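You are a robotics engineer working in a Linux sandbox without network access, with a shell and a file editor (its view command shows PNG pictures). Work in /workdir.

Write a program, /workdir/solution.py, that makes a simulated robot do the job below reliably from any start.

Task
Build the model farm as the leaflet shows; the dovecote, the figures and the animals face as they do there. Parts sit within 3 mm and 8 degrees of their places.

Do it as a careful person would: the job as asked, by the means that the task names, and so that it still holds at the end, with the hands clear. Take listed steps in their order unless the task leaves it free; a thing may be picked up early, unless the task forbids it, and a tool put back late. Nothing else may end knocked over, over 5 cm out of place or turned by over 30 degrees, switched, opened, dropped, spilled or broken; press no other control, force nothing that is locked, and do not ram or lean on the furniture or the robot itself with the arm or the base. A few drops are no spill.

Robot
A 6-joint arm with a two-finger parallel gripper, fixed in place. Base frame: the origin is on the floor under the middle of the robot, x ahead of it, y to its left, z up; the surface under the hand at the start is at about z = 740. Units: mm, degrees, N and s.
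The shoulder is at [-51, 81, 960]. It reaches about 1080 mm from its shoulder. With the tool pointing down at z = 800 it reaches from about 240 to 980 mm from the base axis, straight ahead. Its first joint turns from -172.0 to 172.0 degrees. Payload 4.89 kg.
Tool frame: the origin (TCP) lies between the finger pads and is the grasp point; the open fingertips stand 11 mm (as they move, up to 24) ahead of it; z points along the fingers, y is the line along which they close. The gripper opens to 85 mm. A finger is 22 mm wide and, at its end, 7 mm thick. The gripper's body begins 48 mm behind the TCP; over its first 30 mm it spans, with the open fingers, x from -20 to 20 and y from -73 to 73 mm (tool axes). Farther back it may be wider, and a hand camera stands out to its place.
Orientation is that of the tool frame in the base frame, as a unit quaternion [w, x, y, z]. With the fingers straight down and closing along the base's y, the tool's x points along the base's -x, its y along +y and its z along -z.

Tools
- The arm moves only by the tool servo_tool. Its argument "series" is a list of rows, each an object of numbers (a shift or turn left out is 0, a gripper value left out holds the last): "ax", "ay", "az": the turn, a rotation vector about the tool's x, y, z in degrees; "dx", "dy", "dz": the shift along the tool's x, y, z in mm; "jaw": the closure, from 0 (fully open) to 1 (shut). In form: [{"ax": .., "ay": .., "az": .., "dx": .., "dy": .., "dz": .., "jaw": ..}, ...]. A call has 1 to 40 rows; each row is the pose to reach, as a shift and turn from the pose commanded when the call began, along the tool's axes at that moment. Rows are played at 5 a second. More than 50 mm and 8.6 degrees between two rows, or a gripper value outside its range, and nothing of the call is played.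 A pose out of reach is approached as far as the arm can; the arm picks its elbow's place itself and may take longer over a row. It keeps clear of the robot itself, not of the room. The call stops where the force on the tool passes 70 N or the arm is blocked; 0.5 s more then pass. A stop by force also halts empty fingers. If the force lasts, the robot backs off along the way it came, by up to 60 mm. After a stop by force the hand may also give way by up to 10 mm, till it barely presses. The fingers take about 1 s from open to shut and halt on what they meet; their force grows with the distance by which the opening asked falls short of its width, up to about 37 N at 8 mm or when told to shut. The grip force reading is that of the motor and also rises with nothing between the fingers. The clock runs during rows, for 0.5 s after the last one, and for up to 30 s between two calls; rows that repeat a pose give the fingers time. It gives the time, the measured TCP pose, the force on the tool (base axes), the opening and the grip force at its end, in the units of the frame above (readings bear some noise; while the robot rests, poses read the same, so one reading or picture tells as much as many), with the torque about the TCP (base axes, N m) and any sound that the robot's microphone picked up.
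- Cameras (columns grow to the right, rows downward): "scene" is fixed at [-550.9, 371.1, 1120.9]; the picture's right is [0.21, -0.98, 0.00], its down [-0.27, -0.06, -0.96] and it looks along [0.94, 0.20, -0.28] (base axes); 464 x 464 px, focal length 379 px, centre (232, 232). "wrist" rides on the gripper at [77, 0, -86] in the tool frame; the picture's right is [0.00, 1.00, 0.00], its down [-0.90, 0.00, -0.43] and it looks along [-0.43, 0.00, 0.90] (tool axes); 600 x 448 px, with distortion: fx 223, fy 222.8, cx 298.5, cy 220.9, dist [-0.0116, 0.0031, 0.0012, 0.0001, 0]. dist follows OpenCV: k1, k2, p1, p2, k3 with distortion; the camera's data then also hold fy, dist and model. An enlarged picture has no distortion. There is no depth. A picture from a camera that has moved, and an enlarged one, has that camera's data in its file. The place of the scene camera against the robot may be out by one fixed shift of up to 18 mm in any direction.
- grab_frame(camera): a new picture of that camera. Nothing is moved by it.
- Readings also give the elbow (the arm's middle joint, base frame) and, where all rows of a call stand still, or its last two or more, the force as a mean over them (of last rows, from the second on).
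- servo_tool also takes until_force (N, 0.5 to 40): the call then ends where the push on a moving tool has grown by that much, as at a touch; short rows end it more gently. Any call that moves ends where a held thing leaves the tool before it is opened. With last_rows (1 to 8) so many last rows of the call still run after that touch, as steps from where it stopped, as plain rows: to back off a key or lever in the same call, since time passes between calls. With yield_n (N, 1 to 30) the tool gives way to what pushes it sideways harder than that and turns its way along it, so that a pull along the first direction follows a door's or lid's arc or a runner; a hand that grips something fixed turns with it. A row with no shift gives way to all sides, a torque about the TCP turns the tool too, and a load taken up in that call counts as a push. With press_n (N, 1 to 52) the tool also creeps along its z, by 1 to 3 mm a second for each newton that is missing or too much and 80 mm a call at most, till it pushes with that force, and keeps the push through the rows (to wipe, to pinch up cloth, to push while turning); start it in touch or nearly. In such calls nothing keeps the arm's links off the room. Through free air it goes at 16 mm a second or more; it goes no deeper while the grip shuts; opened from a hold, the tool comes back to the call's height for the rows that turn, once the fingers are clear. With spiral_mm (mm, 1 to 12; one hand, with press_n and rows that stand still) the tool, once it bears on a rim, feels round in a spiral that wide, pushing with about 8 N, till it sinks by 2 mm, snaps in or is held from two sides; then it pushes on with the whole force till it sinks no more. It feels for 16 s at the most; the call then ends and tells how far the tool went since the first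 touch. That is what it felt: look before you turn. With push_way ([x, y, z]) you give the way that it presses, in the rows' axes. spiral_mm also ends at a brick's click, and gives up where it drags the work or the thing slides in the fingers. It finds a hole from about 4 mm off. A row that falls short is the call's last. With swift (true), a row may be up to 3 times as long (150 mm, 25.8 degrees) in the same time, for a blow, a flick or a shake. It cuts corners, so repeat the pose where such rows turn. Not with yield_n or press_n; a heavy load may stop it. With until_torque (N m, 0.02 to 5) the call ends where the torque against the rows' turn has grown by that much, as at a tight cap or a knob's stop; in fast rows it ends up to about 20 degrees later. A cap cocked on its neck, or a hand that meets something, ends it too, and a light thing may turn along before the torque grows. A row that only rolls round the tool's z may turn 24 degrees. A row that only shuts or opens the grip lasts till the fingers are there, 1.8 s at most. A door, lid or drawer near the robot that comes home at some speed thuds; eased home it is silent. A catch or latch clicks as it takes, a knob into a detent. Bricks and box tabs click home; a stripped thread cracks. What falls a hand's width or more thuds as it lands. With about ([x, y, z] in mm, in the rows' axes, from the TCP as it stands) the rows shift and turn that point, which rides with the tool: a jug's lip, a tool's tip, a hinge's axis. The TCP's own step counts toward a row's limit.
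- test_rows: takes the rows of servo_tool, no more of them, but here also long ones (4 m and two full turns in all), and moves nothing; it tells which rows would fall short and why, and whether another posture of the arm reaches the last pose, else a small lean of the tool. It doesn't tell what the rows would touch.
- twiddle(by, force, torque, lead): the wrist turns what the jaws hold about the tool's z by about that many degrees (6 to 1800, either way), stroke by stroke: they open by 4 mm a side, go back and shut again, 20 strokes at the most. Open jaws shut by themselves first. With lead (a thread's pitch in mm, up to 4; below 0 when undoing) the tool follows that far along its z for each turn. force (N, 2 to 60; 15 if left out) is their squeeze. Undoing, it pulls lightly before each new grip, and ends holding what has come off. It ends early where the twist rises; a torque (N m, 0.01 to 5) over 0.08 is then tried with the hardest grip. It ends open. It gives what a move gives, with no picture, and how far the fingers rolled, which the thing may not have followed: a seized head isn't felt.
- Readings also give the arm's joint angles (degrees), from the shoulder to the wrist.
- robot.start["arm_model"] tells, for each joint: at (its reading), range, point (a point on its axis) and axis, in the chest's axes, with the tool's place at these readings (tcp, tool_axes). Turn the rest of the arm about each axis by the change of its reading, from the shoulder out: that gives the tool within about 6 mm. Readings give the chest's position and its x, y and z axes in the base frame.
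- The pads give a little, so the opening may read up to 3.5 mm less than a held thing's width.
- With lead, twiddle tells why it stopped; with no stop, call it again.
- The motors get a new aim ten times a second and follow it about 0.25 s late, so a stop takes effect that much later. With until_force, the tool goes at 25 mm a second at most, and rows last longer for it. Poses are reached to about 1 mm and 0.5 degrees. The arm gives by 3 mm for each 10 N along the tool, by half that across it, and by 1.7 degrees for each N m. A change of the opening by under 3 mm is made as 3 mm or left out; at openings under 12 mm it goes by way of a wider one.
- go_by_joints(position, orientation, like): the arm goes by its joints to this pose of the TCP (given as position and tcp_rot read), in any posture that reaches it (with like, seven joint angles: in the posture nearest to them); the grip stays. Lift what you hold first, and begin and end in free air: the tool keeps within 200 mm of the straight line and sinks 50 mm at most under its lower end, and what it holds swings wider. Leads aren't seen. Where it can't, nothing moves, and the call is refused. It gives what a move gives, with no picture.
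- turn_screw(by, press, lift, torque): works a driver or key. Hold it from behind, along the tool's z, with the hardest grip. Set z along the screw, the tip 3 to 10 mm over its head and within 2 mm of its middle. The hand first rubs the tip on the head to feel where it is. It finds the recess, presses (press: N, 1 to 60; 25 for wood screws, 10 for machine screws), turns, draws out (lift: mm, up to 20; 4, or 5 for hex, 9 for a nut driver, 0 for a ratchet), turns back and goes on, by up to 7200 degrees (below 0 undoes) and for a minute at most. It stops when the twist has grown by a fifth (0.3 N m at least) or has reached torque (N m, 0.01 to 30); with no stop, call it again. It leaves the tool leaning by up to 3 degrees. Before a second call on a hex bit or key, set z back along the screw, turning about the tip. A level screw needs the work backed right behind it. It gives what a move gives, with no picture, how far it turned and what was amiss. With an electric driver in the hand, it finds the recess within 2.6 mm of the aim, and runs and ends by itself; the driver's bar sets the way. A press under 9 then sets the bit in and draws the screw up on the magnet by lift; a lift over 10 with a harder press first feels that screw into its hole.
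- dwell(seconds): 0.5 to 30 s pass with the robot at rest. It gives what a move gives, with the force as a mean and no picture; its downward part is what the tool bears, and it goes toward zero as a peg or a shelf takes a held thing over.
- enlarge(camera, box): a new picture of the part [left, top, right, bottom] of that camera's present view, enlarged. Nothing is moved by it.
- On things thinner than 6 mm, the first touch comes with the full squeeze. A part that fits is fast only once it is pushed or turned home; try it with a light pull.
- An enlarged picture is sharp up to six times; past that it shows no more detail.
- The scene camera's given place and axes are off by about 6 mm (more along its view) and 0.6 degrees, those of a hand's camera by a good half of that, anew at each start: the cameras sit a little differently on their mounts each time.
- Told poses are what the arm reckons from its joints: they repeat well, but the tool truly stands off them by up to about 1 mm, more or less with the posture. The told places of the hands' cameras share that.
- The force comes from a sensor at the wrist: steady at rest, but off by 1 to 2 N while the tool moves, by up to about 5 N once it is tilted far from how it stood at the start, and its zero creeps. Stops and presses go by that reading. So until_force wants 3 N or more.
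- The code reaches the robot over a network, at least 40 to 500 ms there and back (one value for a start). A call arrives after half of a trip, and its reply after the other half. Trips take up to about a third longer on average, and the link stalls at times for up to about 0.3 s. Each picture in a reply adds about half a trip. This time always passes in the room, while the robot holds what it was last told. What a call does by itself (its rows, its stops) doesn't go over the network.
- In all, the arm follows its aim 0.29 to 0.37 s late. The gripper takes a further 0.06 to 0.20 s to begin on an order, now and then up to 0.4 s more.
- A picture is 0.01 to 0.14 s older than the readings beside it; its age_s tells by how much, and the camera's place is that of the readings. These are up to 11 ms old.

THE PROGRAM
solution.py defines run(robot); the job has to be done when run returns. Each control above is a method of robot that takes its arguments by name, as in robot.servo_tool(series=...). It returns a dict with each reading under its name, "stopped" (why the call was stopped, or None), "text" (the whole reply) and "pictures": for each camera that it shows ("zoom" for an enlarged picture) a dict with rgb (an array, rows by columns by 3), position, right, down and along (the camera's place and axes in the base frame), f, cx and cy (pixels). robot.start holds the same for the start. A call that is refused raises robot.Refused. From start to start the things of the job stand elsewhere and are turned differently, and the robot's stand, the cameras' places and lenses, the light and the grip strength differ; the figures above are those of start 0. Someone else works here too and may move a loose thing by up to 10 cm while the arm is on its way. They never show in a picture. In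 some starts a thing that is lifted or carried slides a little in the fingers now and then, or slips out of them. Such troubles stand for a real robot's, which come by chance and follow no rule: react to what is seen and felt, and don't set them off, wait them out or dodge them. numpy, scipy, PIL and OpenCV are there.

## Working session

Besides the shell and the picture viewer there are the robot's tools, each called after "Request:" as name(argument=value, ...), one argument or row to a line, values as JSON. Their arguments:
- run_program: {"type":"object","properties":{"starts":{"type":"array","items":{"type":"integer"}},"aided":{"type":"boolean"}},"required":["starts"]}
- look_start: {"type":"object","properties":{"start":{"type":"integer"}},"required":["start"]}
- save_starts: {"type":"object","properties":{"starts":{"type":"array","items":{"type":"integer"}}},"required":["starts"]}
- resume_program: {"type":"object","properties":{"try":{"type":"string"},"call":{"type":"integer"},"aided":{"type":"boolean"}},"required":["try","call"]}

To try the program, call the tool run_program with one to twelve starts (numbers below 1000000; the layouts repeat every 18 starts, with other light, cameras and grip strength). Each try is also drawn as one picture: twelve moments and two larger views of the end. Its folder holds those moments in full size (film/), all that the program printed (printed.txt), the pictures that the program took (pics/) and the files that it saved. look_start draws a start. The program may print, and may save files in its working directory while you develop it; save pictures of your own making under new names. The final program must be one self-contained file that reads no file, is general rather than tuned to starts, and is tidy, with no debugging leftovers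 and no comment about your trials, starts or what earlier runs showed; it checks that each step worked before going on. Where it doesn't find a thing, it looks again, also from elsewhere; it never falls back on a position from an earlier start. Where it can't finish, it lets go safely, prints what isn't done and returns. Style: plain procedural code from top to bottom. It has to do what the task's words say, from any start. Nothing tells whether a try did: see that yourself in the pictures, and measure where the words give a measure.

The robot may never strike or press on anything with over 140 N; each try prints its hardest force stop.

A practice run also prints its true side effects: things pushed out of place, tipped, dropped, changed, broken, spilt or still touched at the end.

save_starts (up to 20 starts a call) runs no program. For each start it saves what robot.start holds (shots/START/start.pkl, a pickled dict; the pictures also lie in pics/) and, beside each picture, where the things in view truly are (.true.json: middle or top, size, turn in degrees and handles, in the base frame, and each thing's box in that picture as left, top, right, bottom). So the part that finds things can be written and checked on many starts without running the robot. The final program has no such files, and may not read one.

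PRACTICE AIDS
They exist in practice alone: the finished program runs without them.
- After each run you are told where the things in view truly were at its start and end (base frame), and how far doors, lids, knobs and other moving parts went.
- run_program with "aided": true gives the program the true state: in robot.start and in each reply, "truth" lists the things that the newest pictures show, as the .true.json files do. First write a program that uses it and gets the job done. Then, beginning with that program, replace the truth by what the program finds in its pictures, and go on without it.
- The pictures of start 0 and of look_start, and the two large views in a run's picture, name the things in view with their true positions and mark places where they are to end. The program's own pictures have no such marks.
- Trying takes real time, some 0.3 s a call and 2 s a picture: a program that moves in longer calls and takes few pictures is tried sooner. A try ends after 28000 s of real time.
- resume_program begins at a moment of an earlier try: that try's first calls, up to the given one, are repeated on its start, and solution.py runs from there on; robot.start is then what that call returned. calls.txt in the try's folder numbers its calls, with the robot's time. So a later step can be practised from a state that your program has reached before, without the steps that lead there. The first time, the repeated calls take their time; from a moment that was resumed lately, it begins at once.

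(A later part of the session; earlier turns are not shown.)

View /workdir/dev/m2.png

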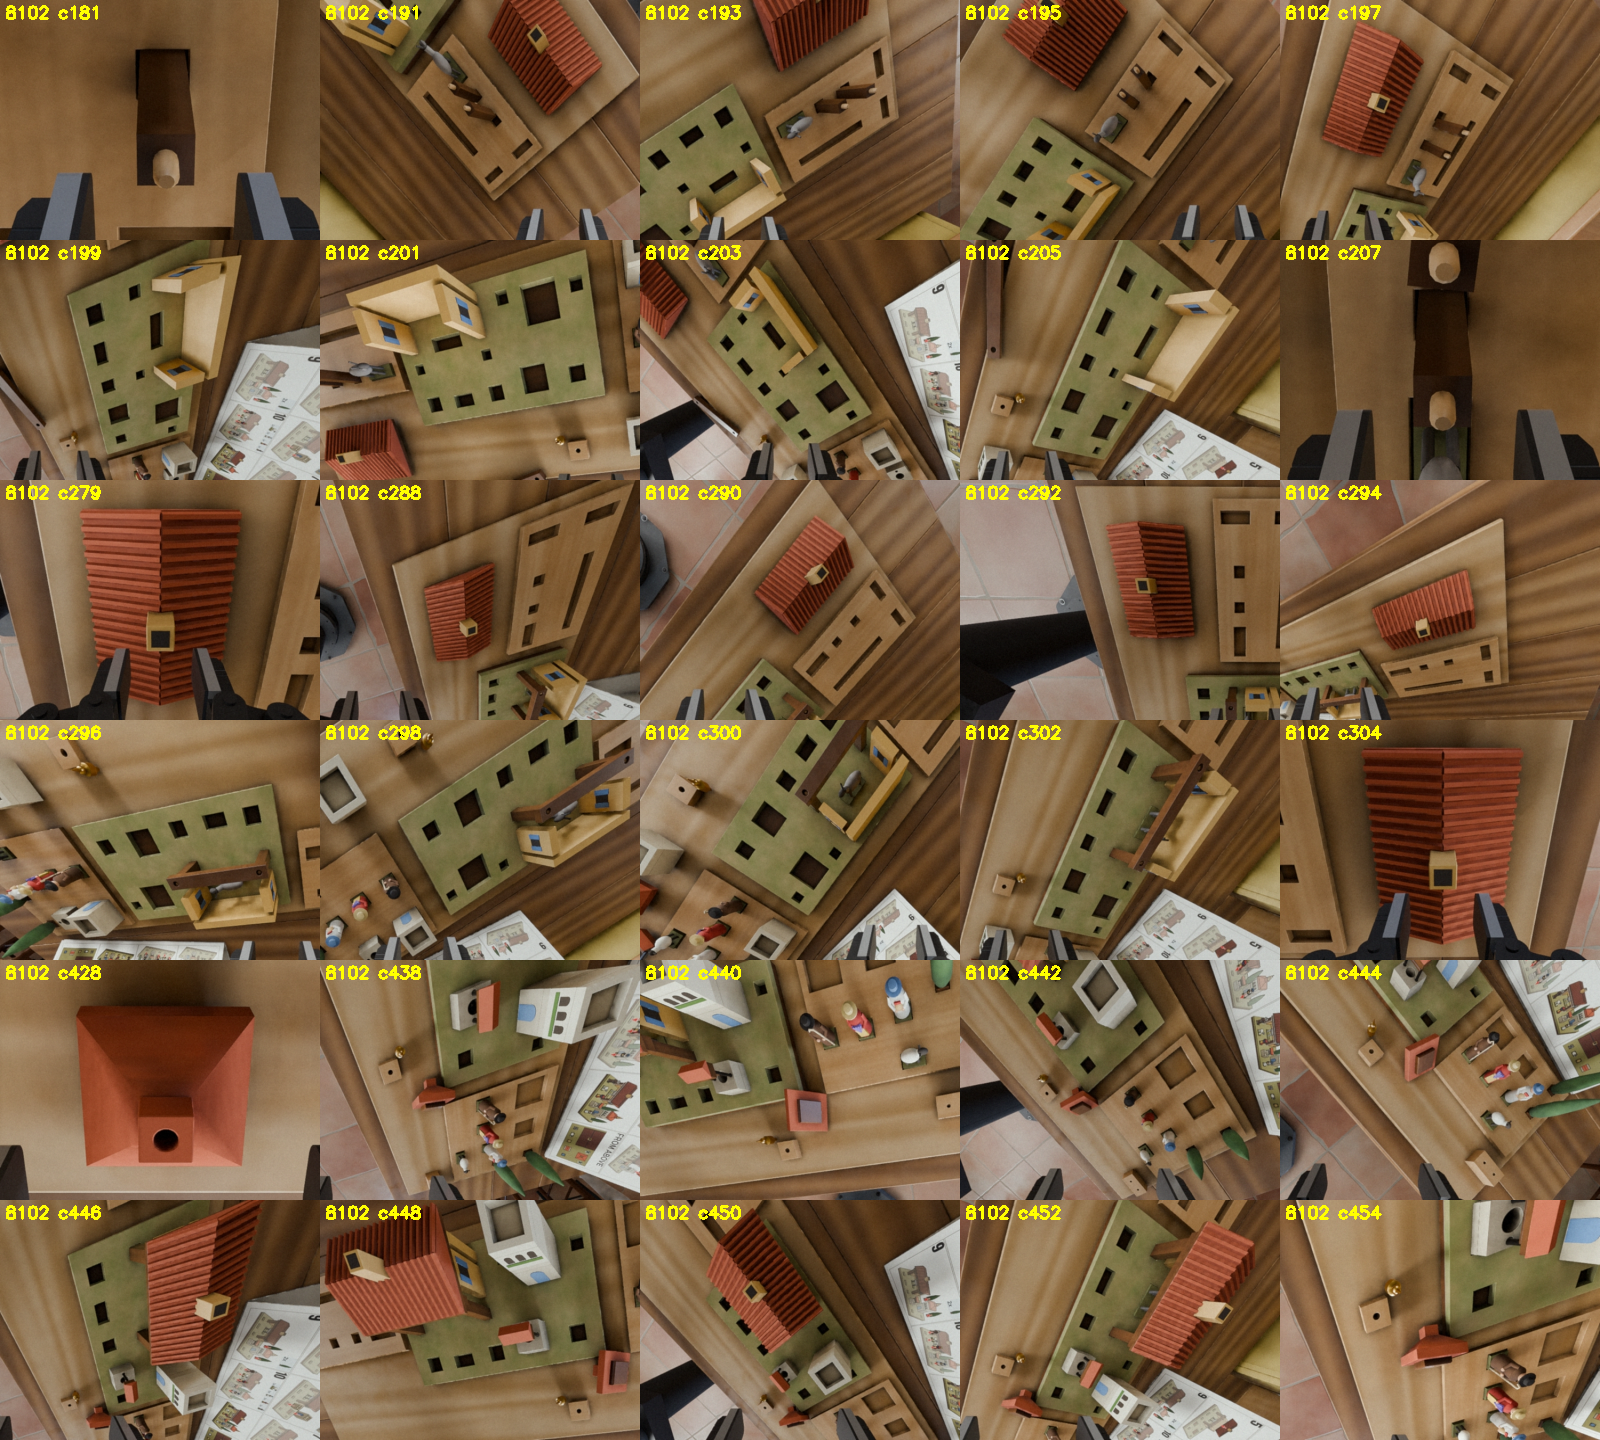

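View /workdir/dev/m3.png

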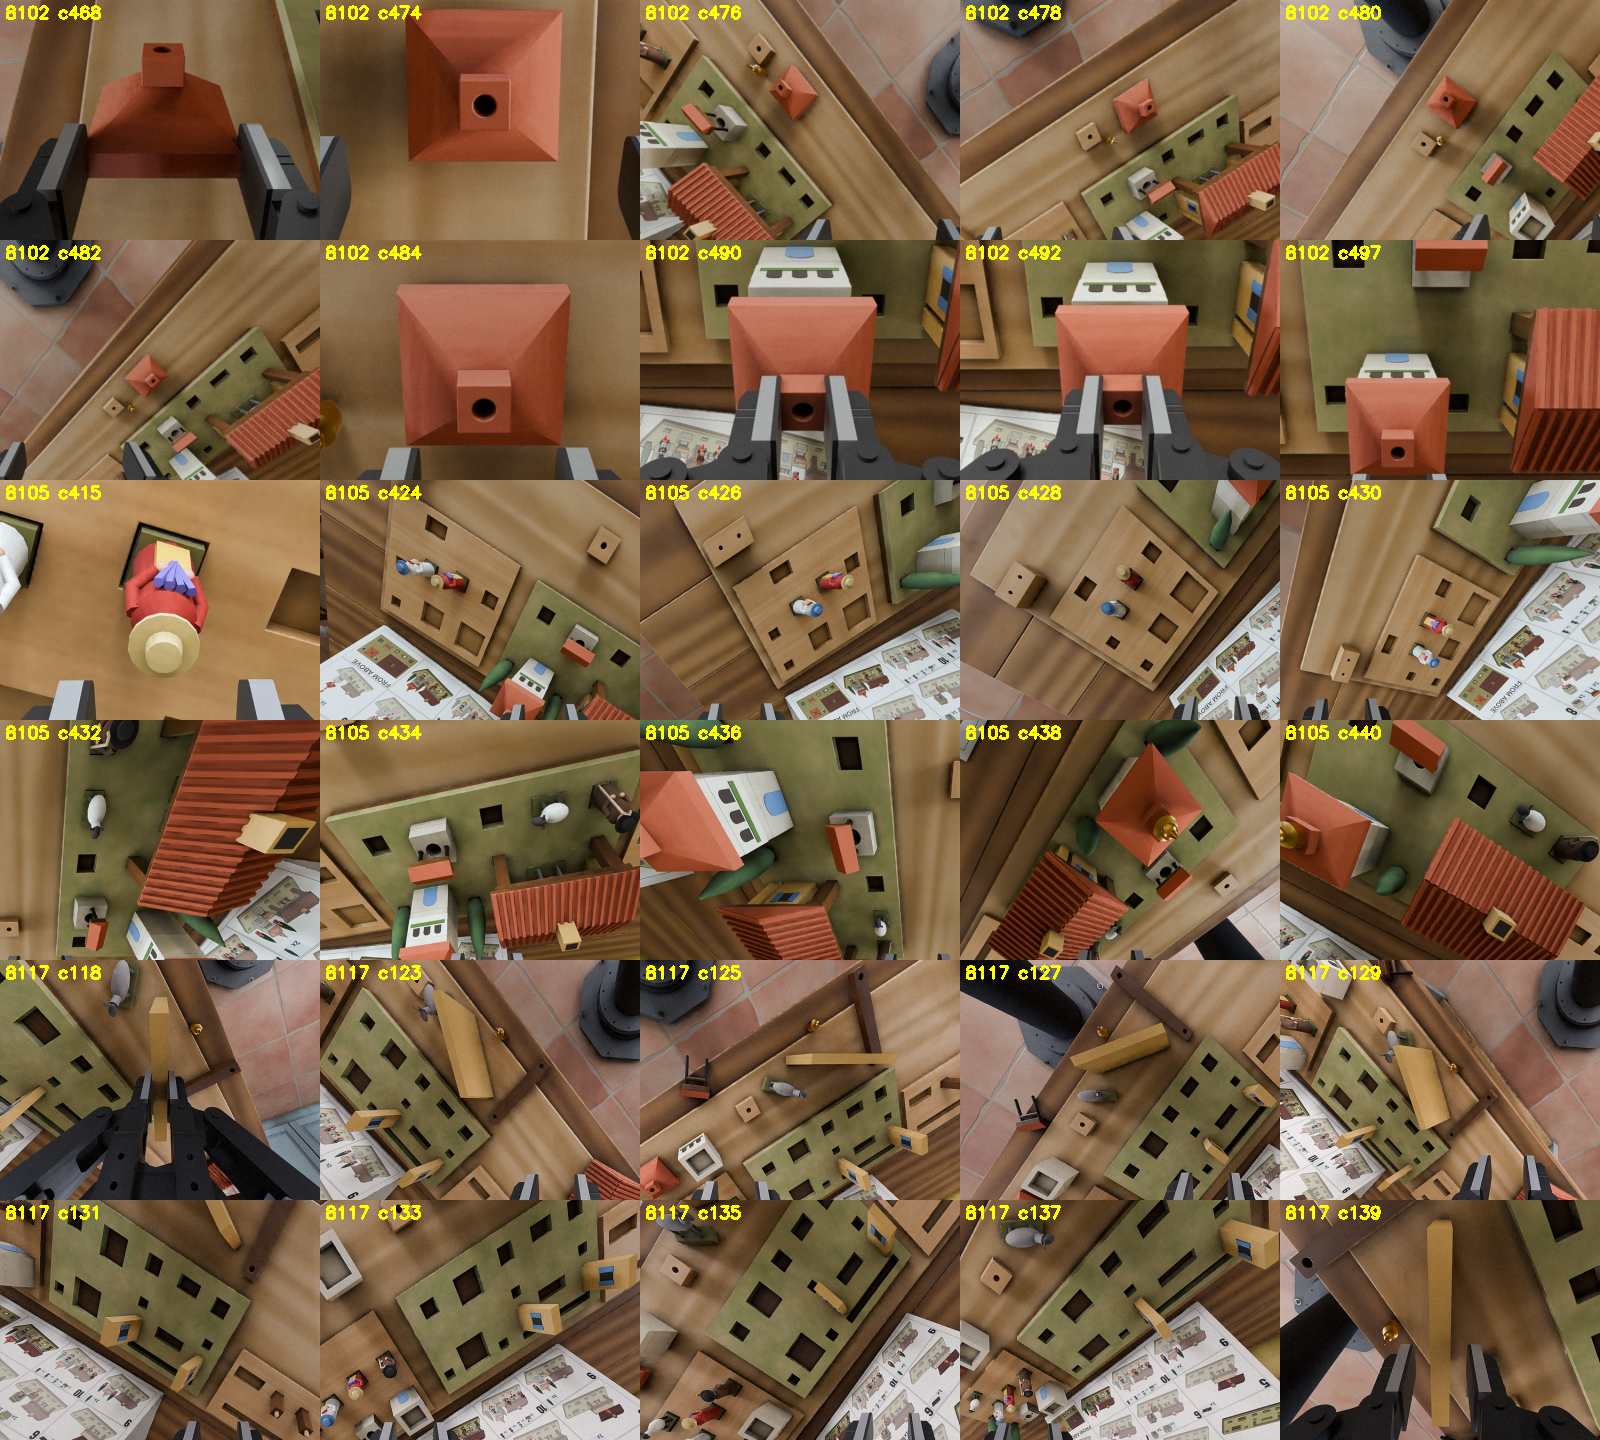

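View /workdir/dev/m4.png

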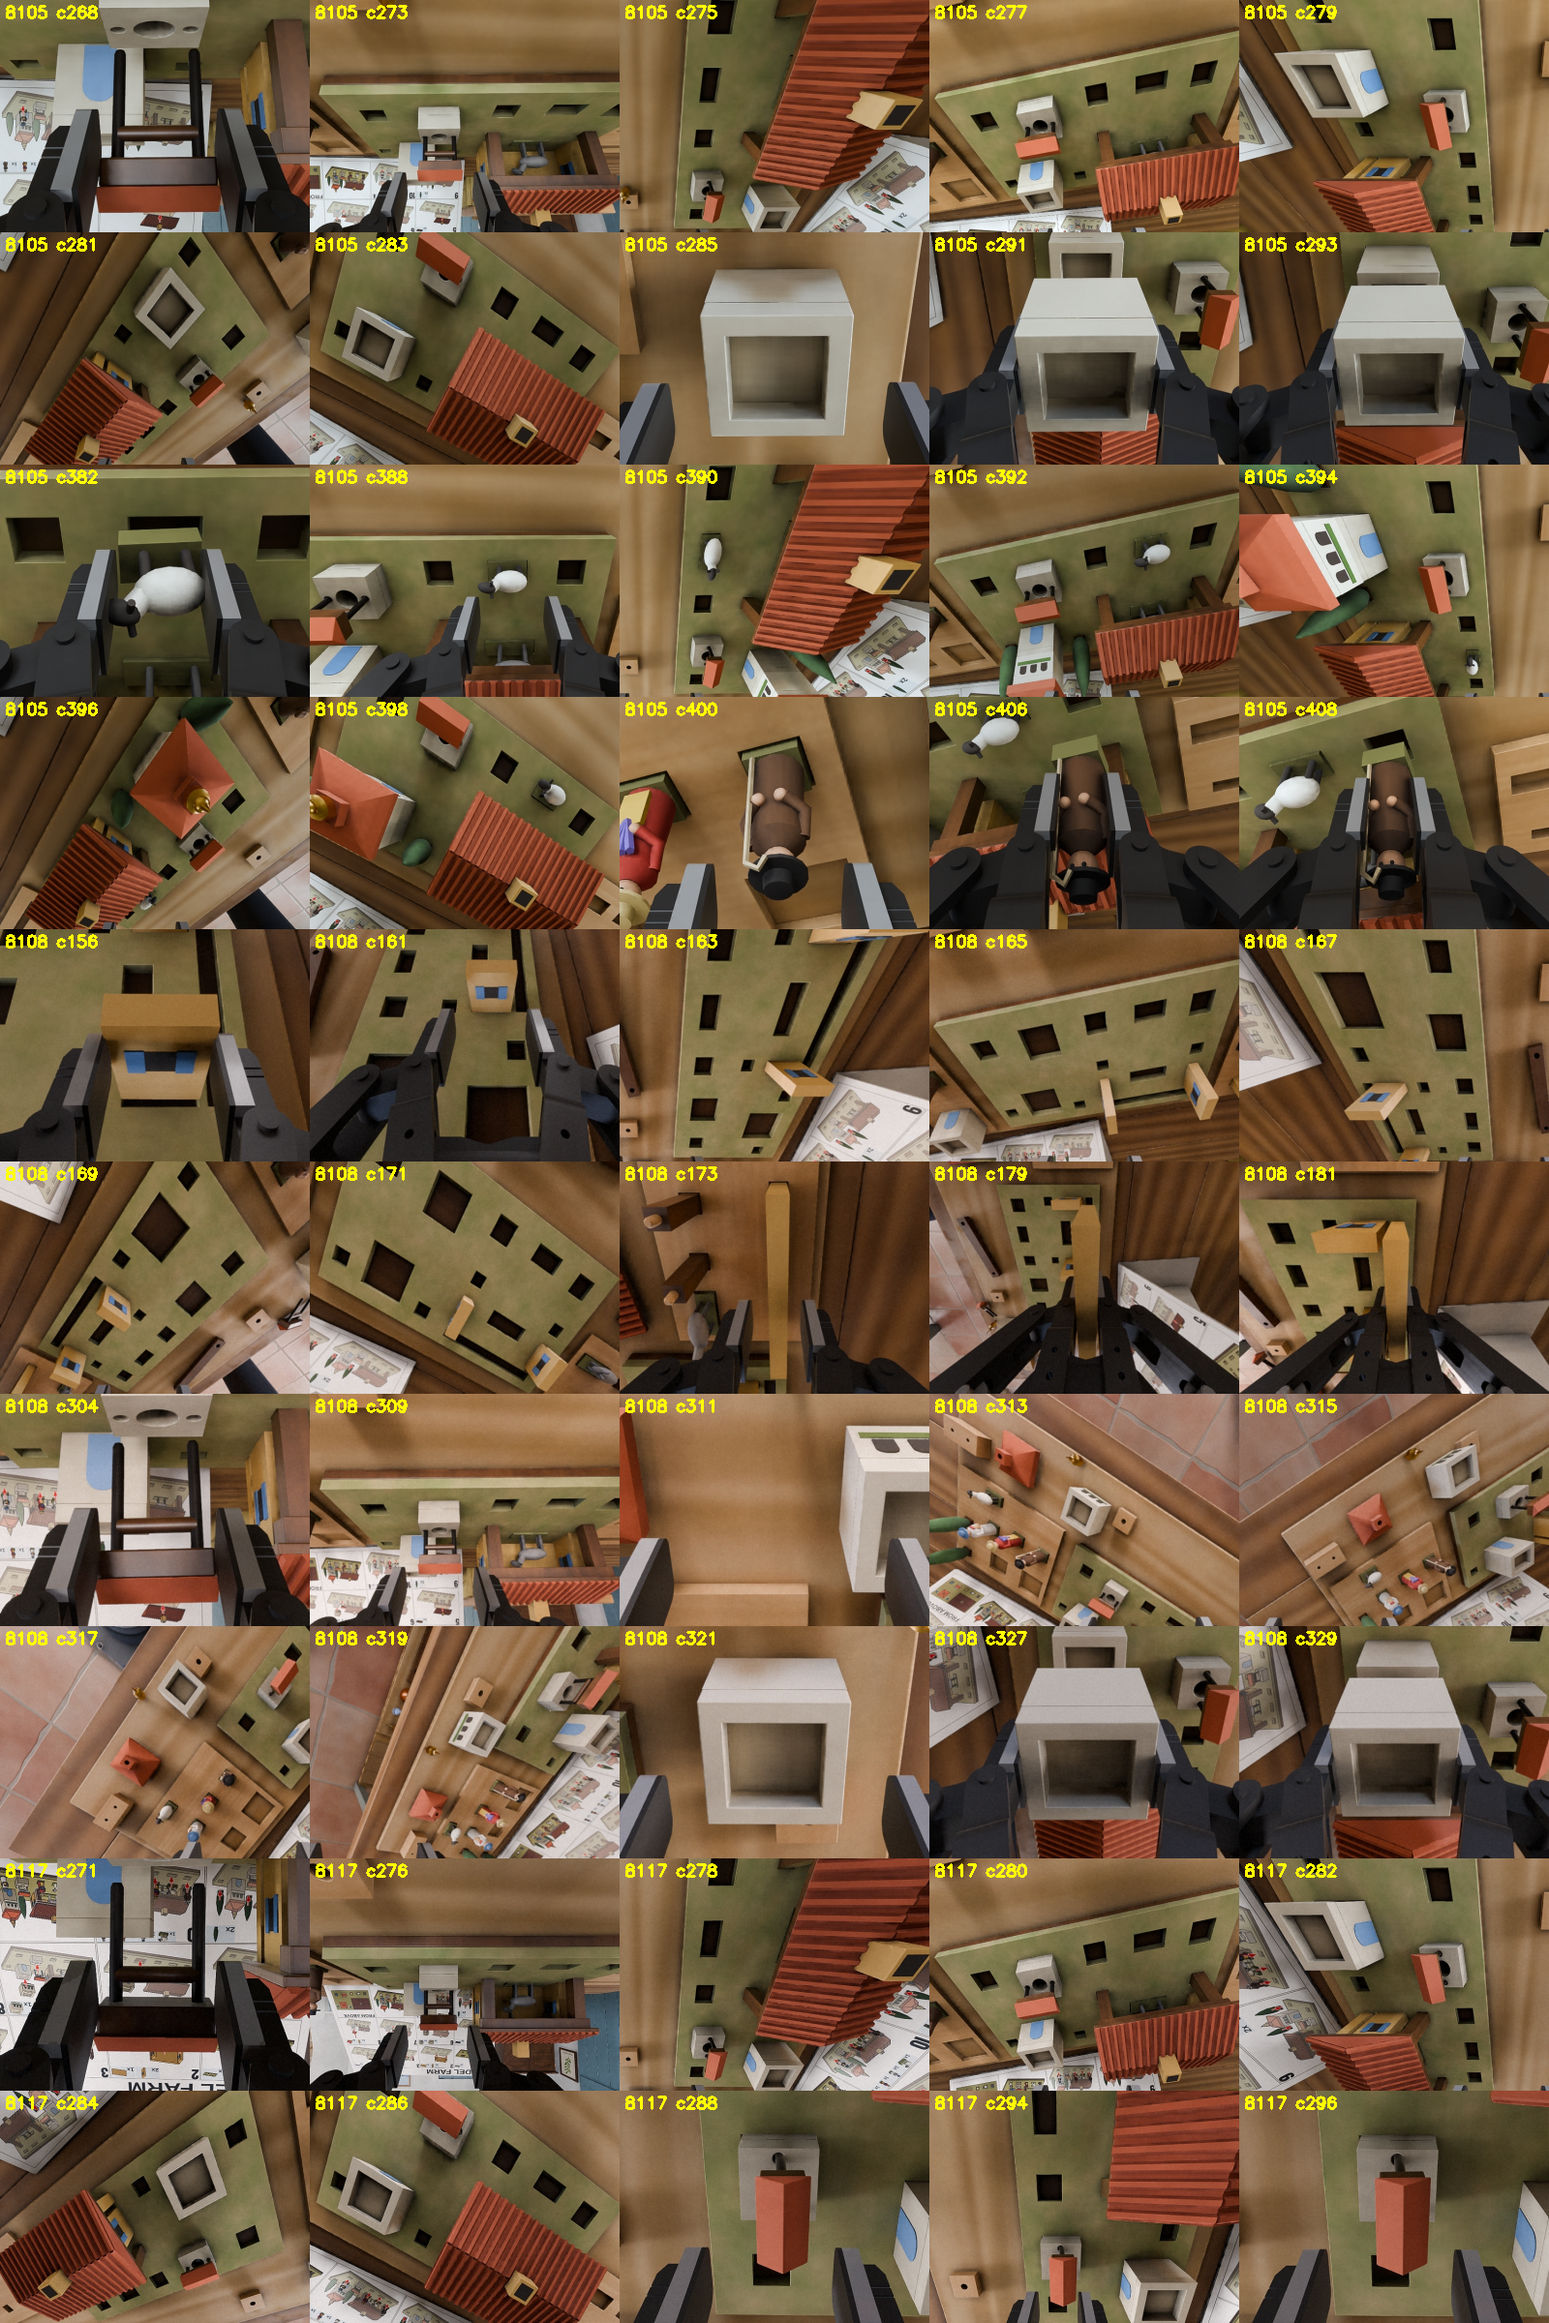

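View /workdir/dev/m5.png

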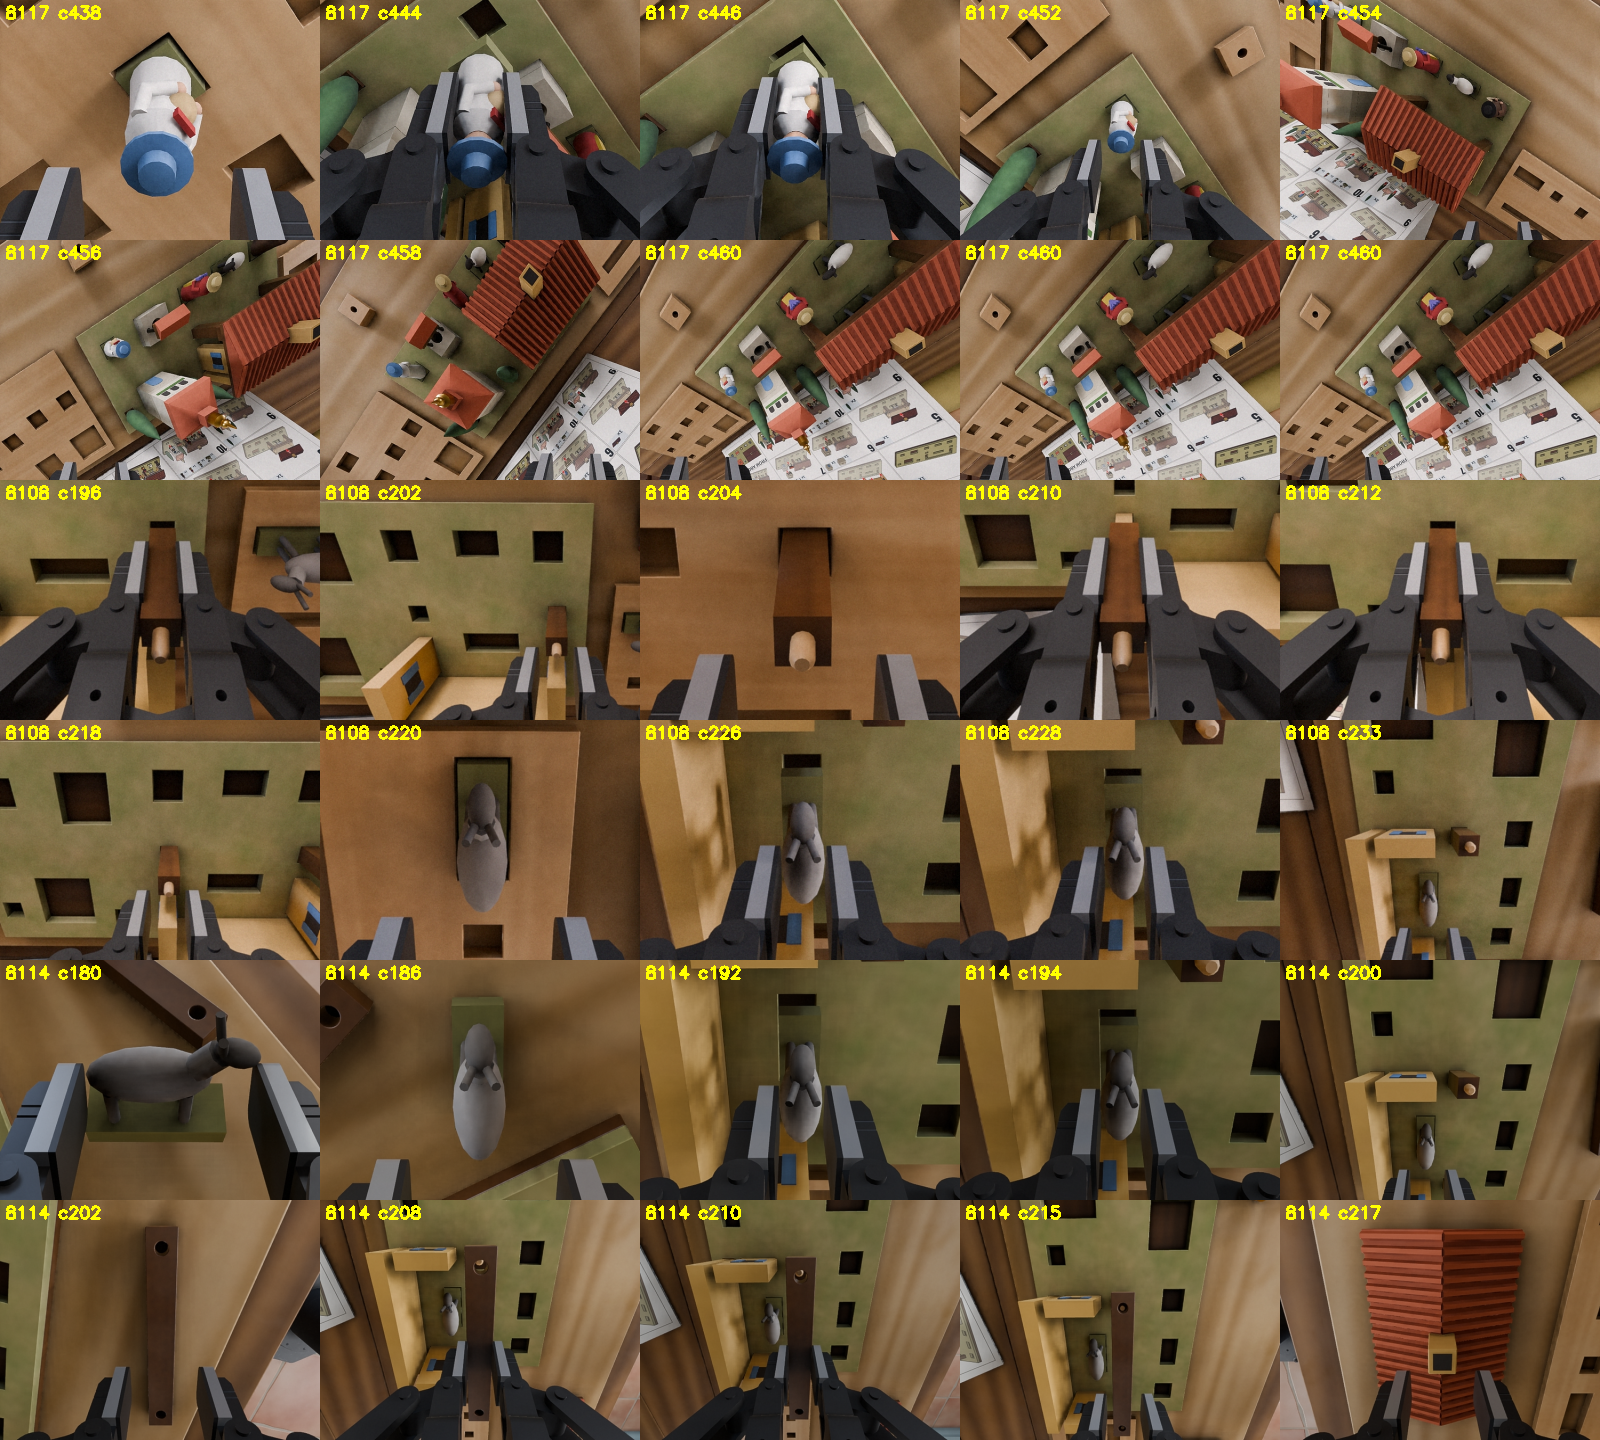

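```bash
cd /workdir/dev; python - <<'E'
import glob,numpy as np,cv2
from PIL import Image
d='../runs/048_start8117'
fs=sorted(glob.glob(d+'/pics/*_zoom.png'),key=lambda s:int(s.split('/')[-1].split('_')[0]))
ims=[cv2.resize(np.array(Image.open(f).convert('RGB')),(800,596),interpolation=cv2.INTER_CUBIC) for f in (fs[-14],fs[-13],fs[-9],fs[-4])]
Image.fromarray(np.vstack([np.hstack(ims[i:i+2]) for i in (0,2)])).save('m2.png')
E
cmp final_047.py ../solution.py && echo unchanged; cat ../runs/04[78]_*/printed.txt | sort | uniq -c
```

```text
unchanged
     12 The farm is built.
```

View /workdir/dev/m2.png

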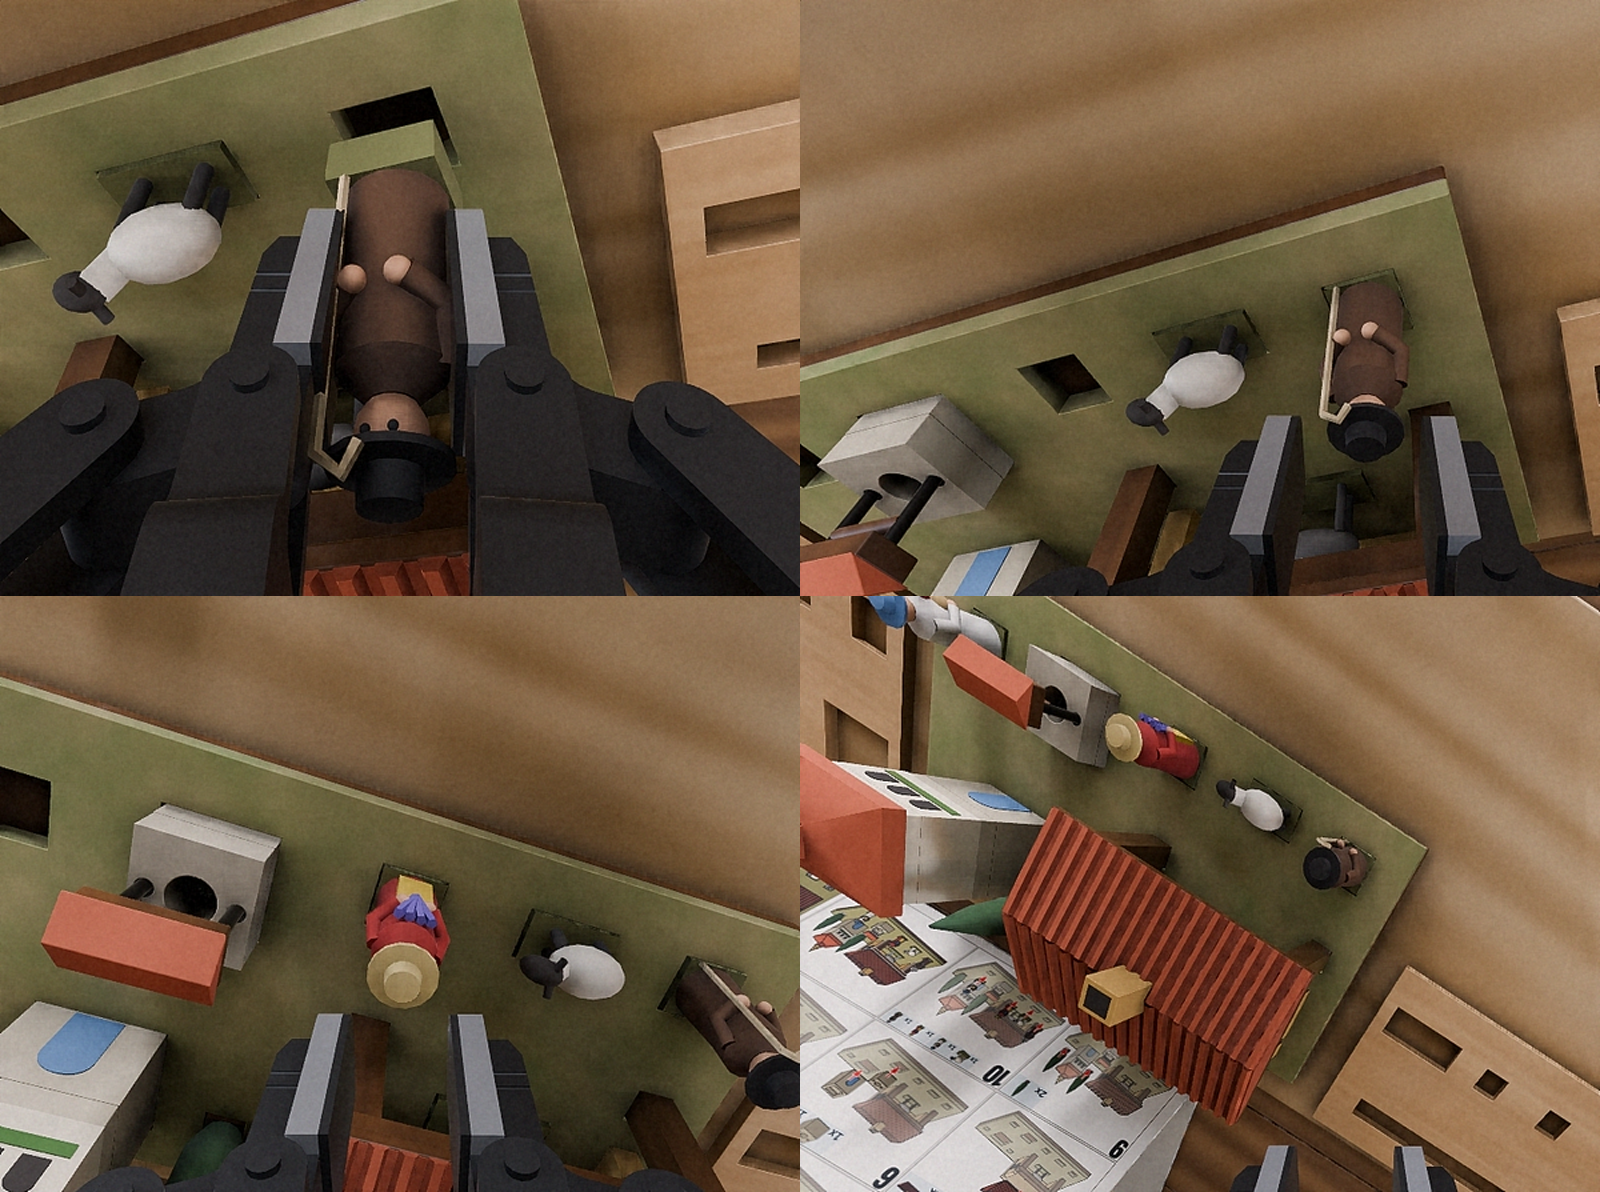

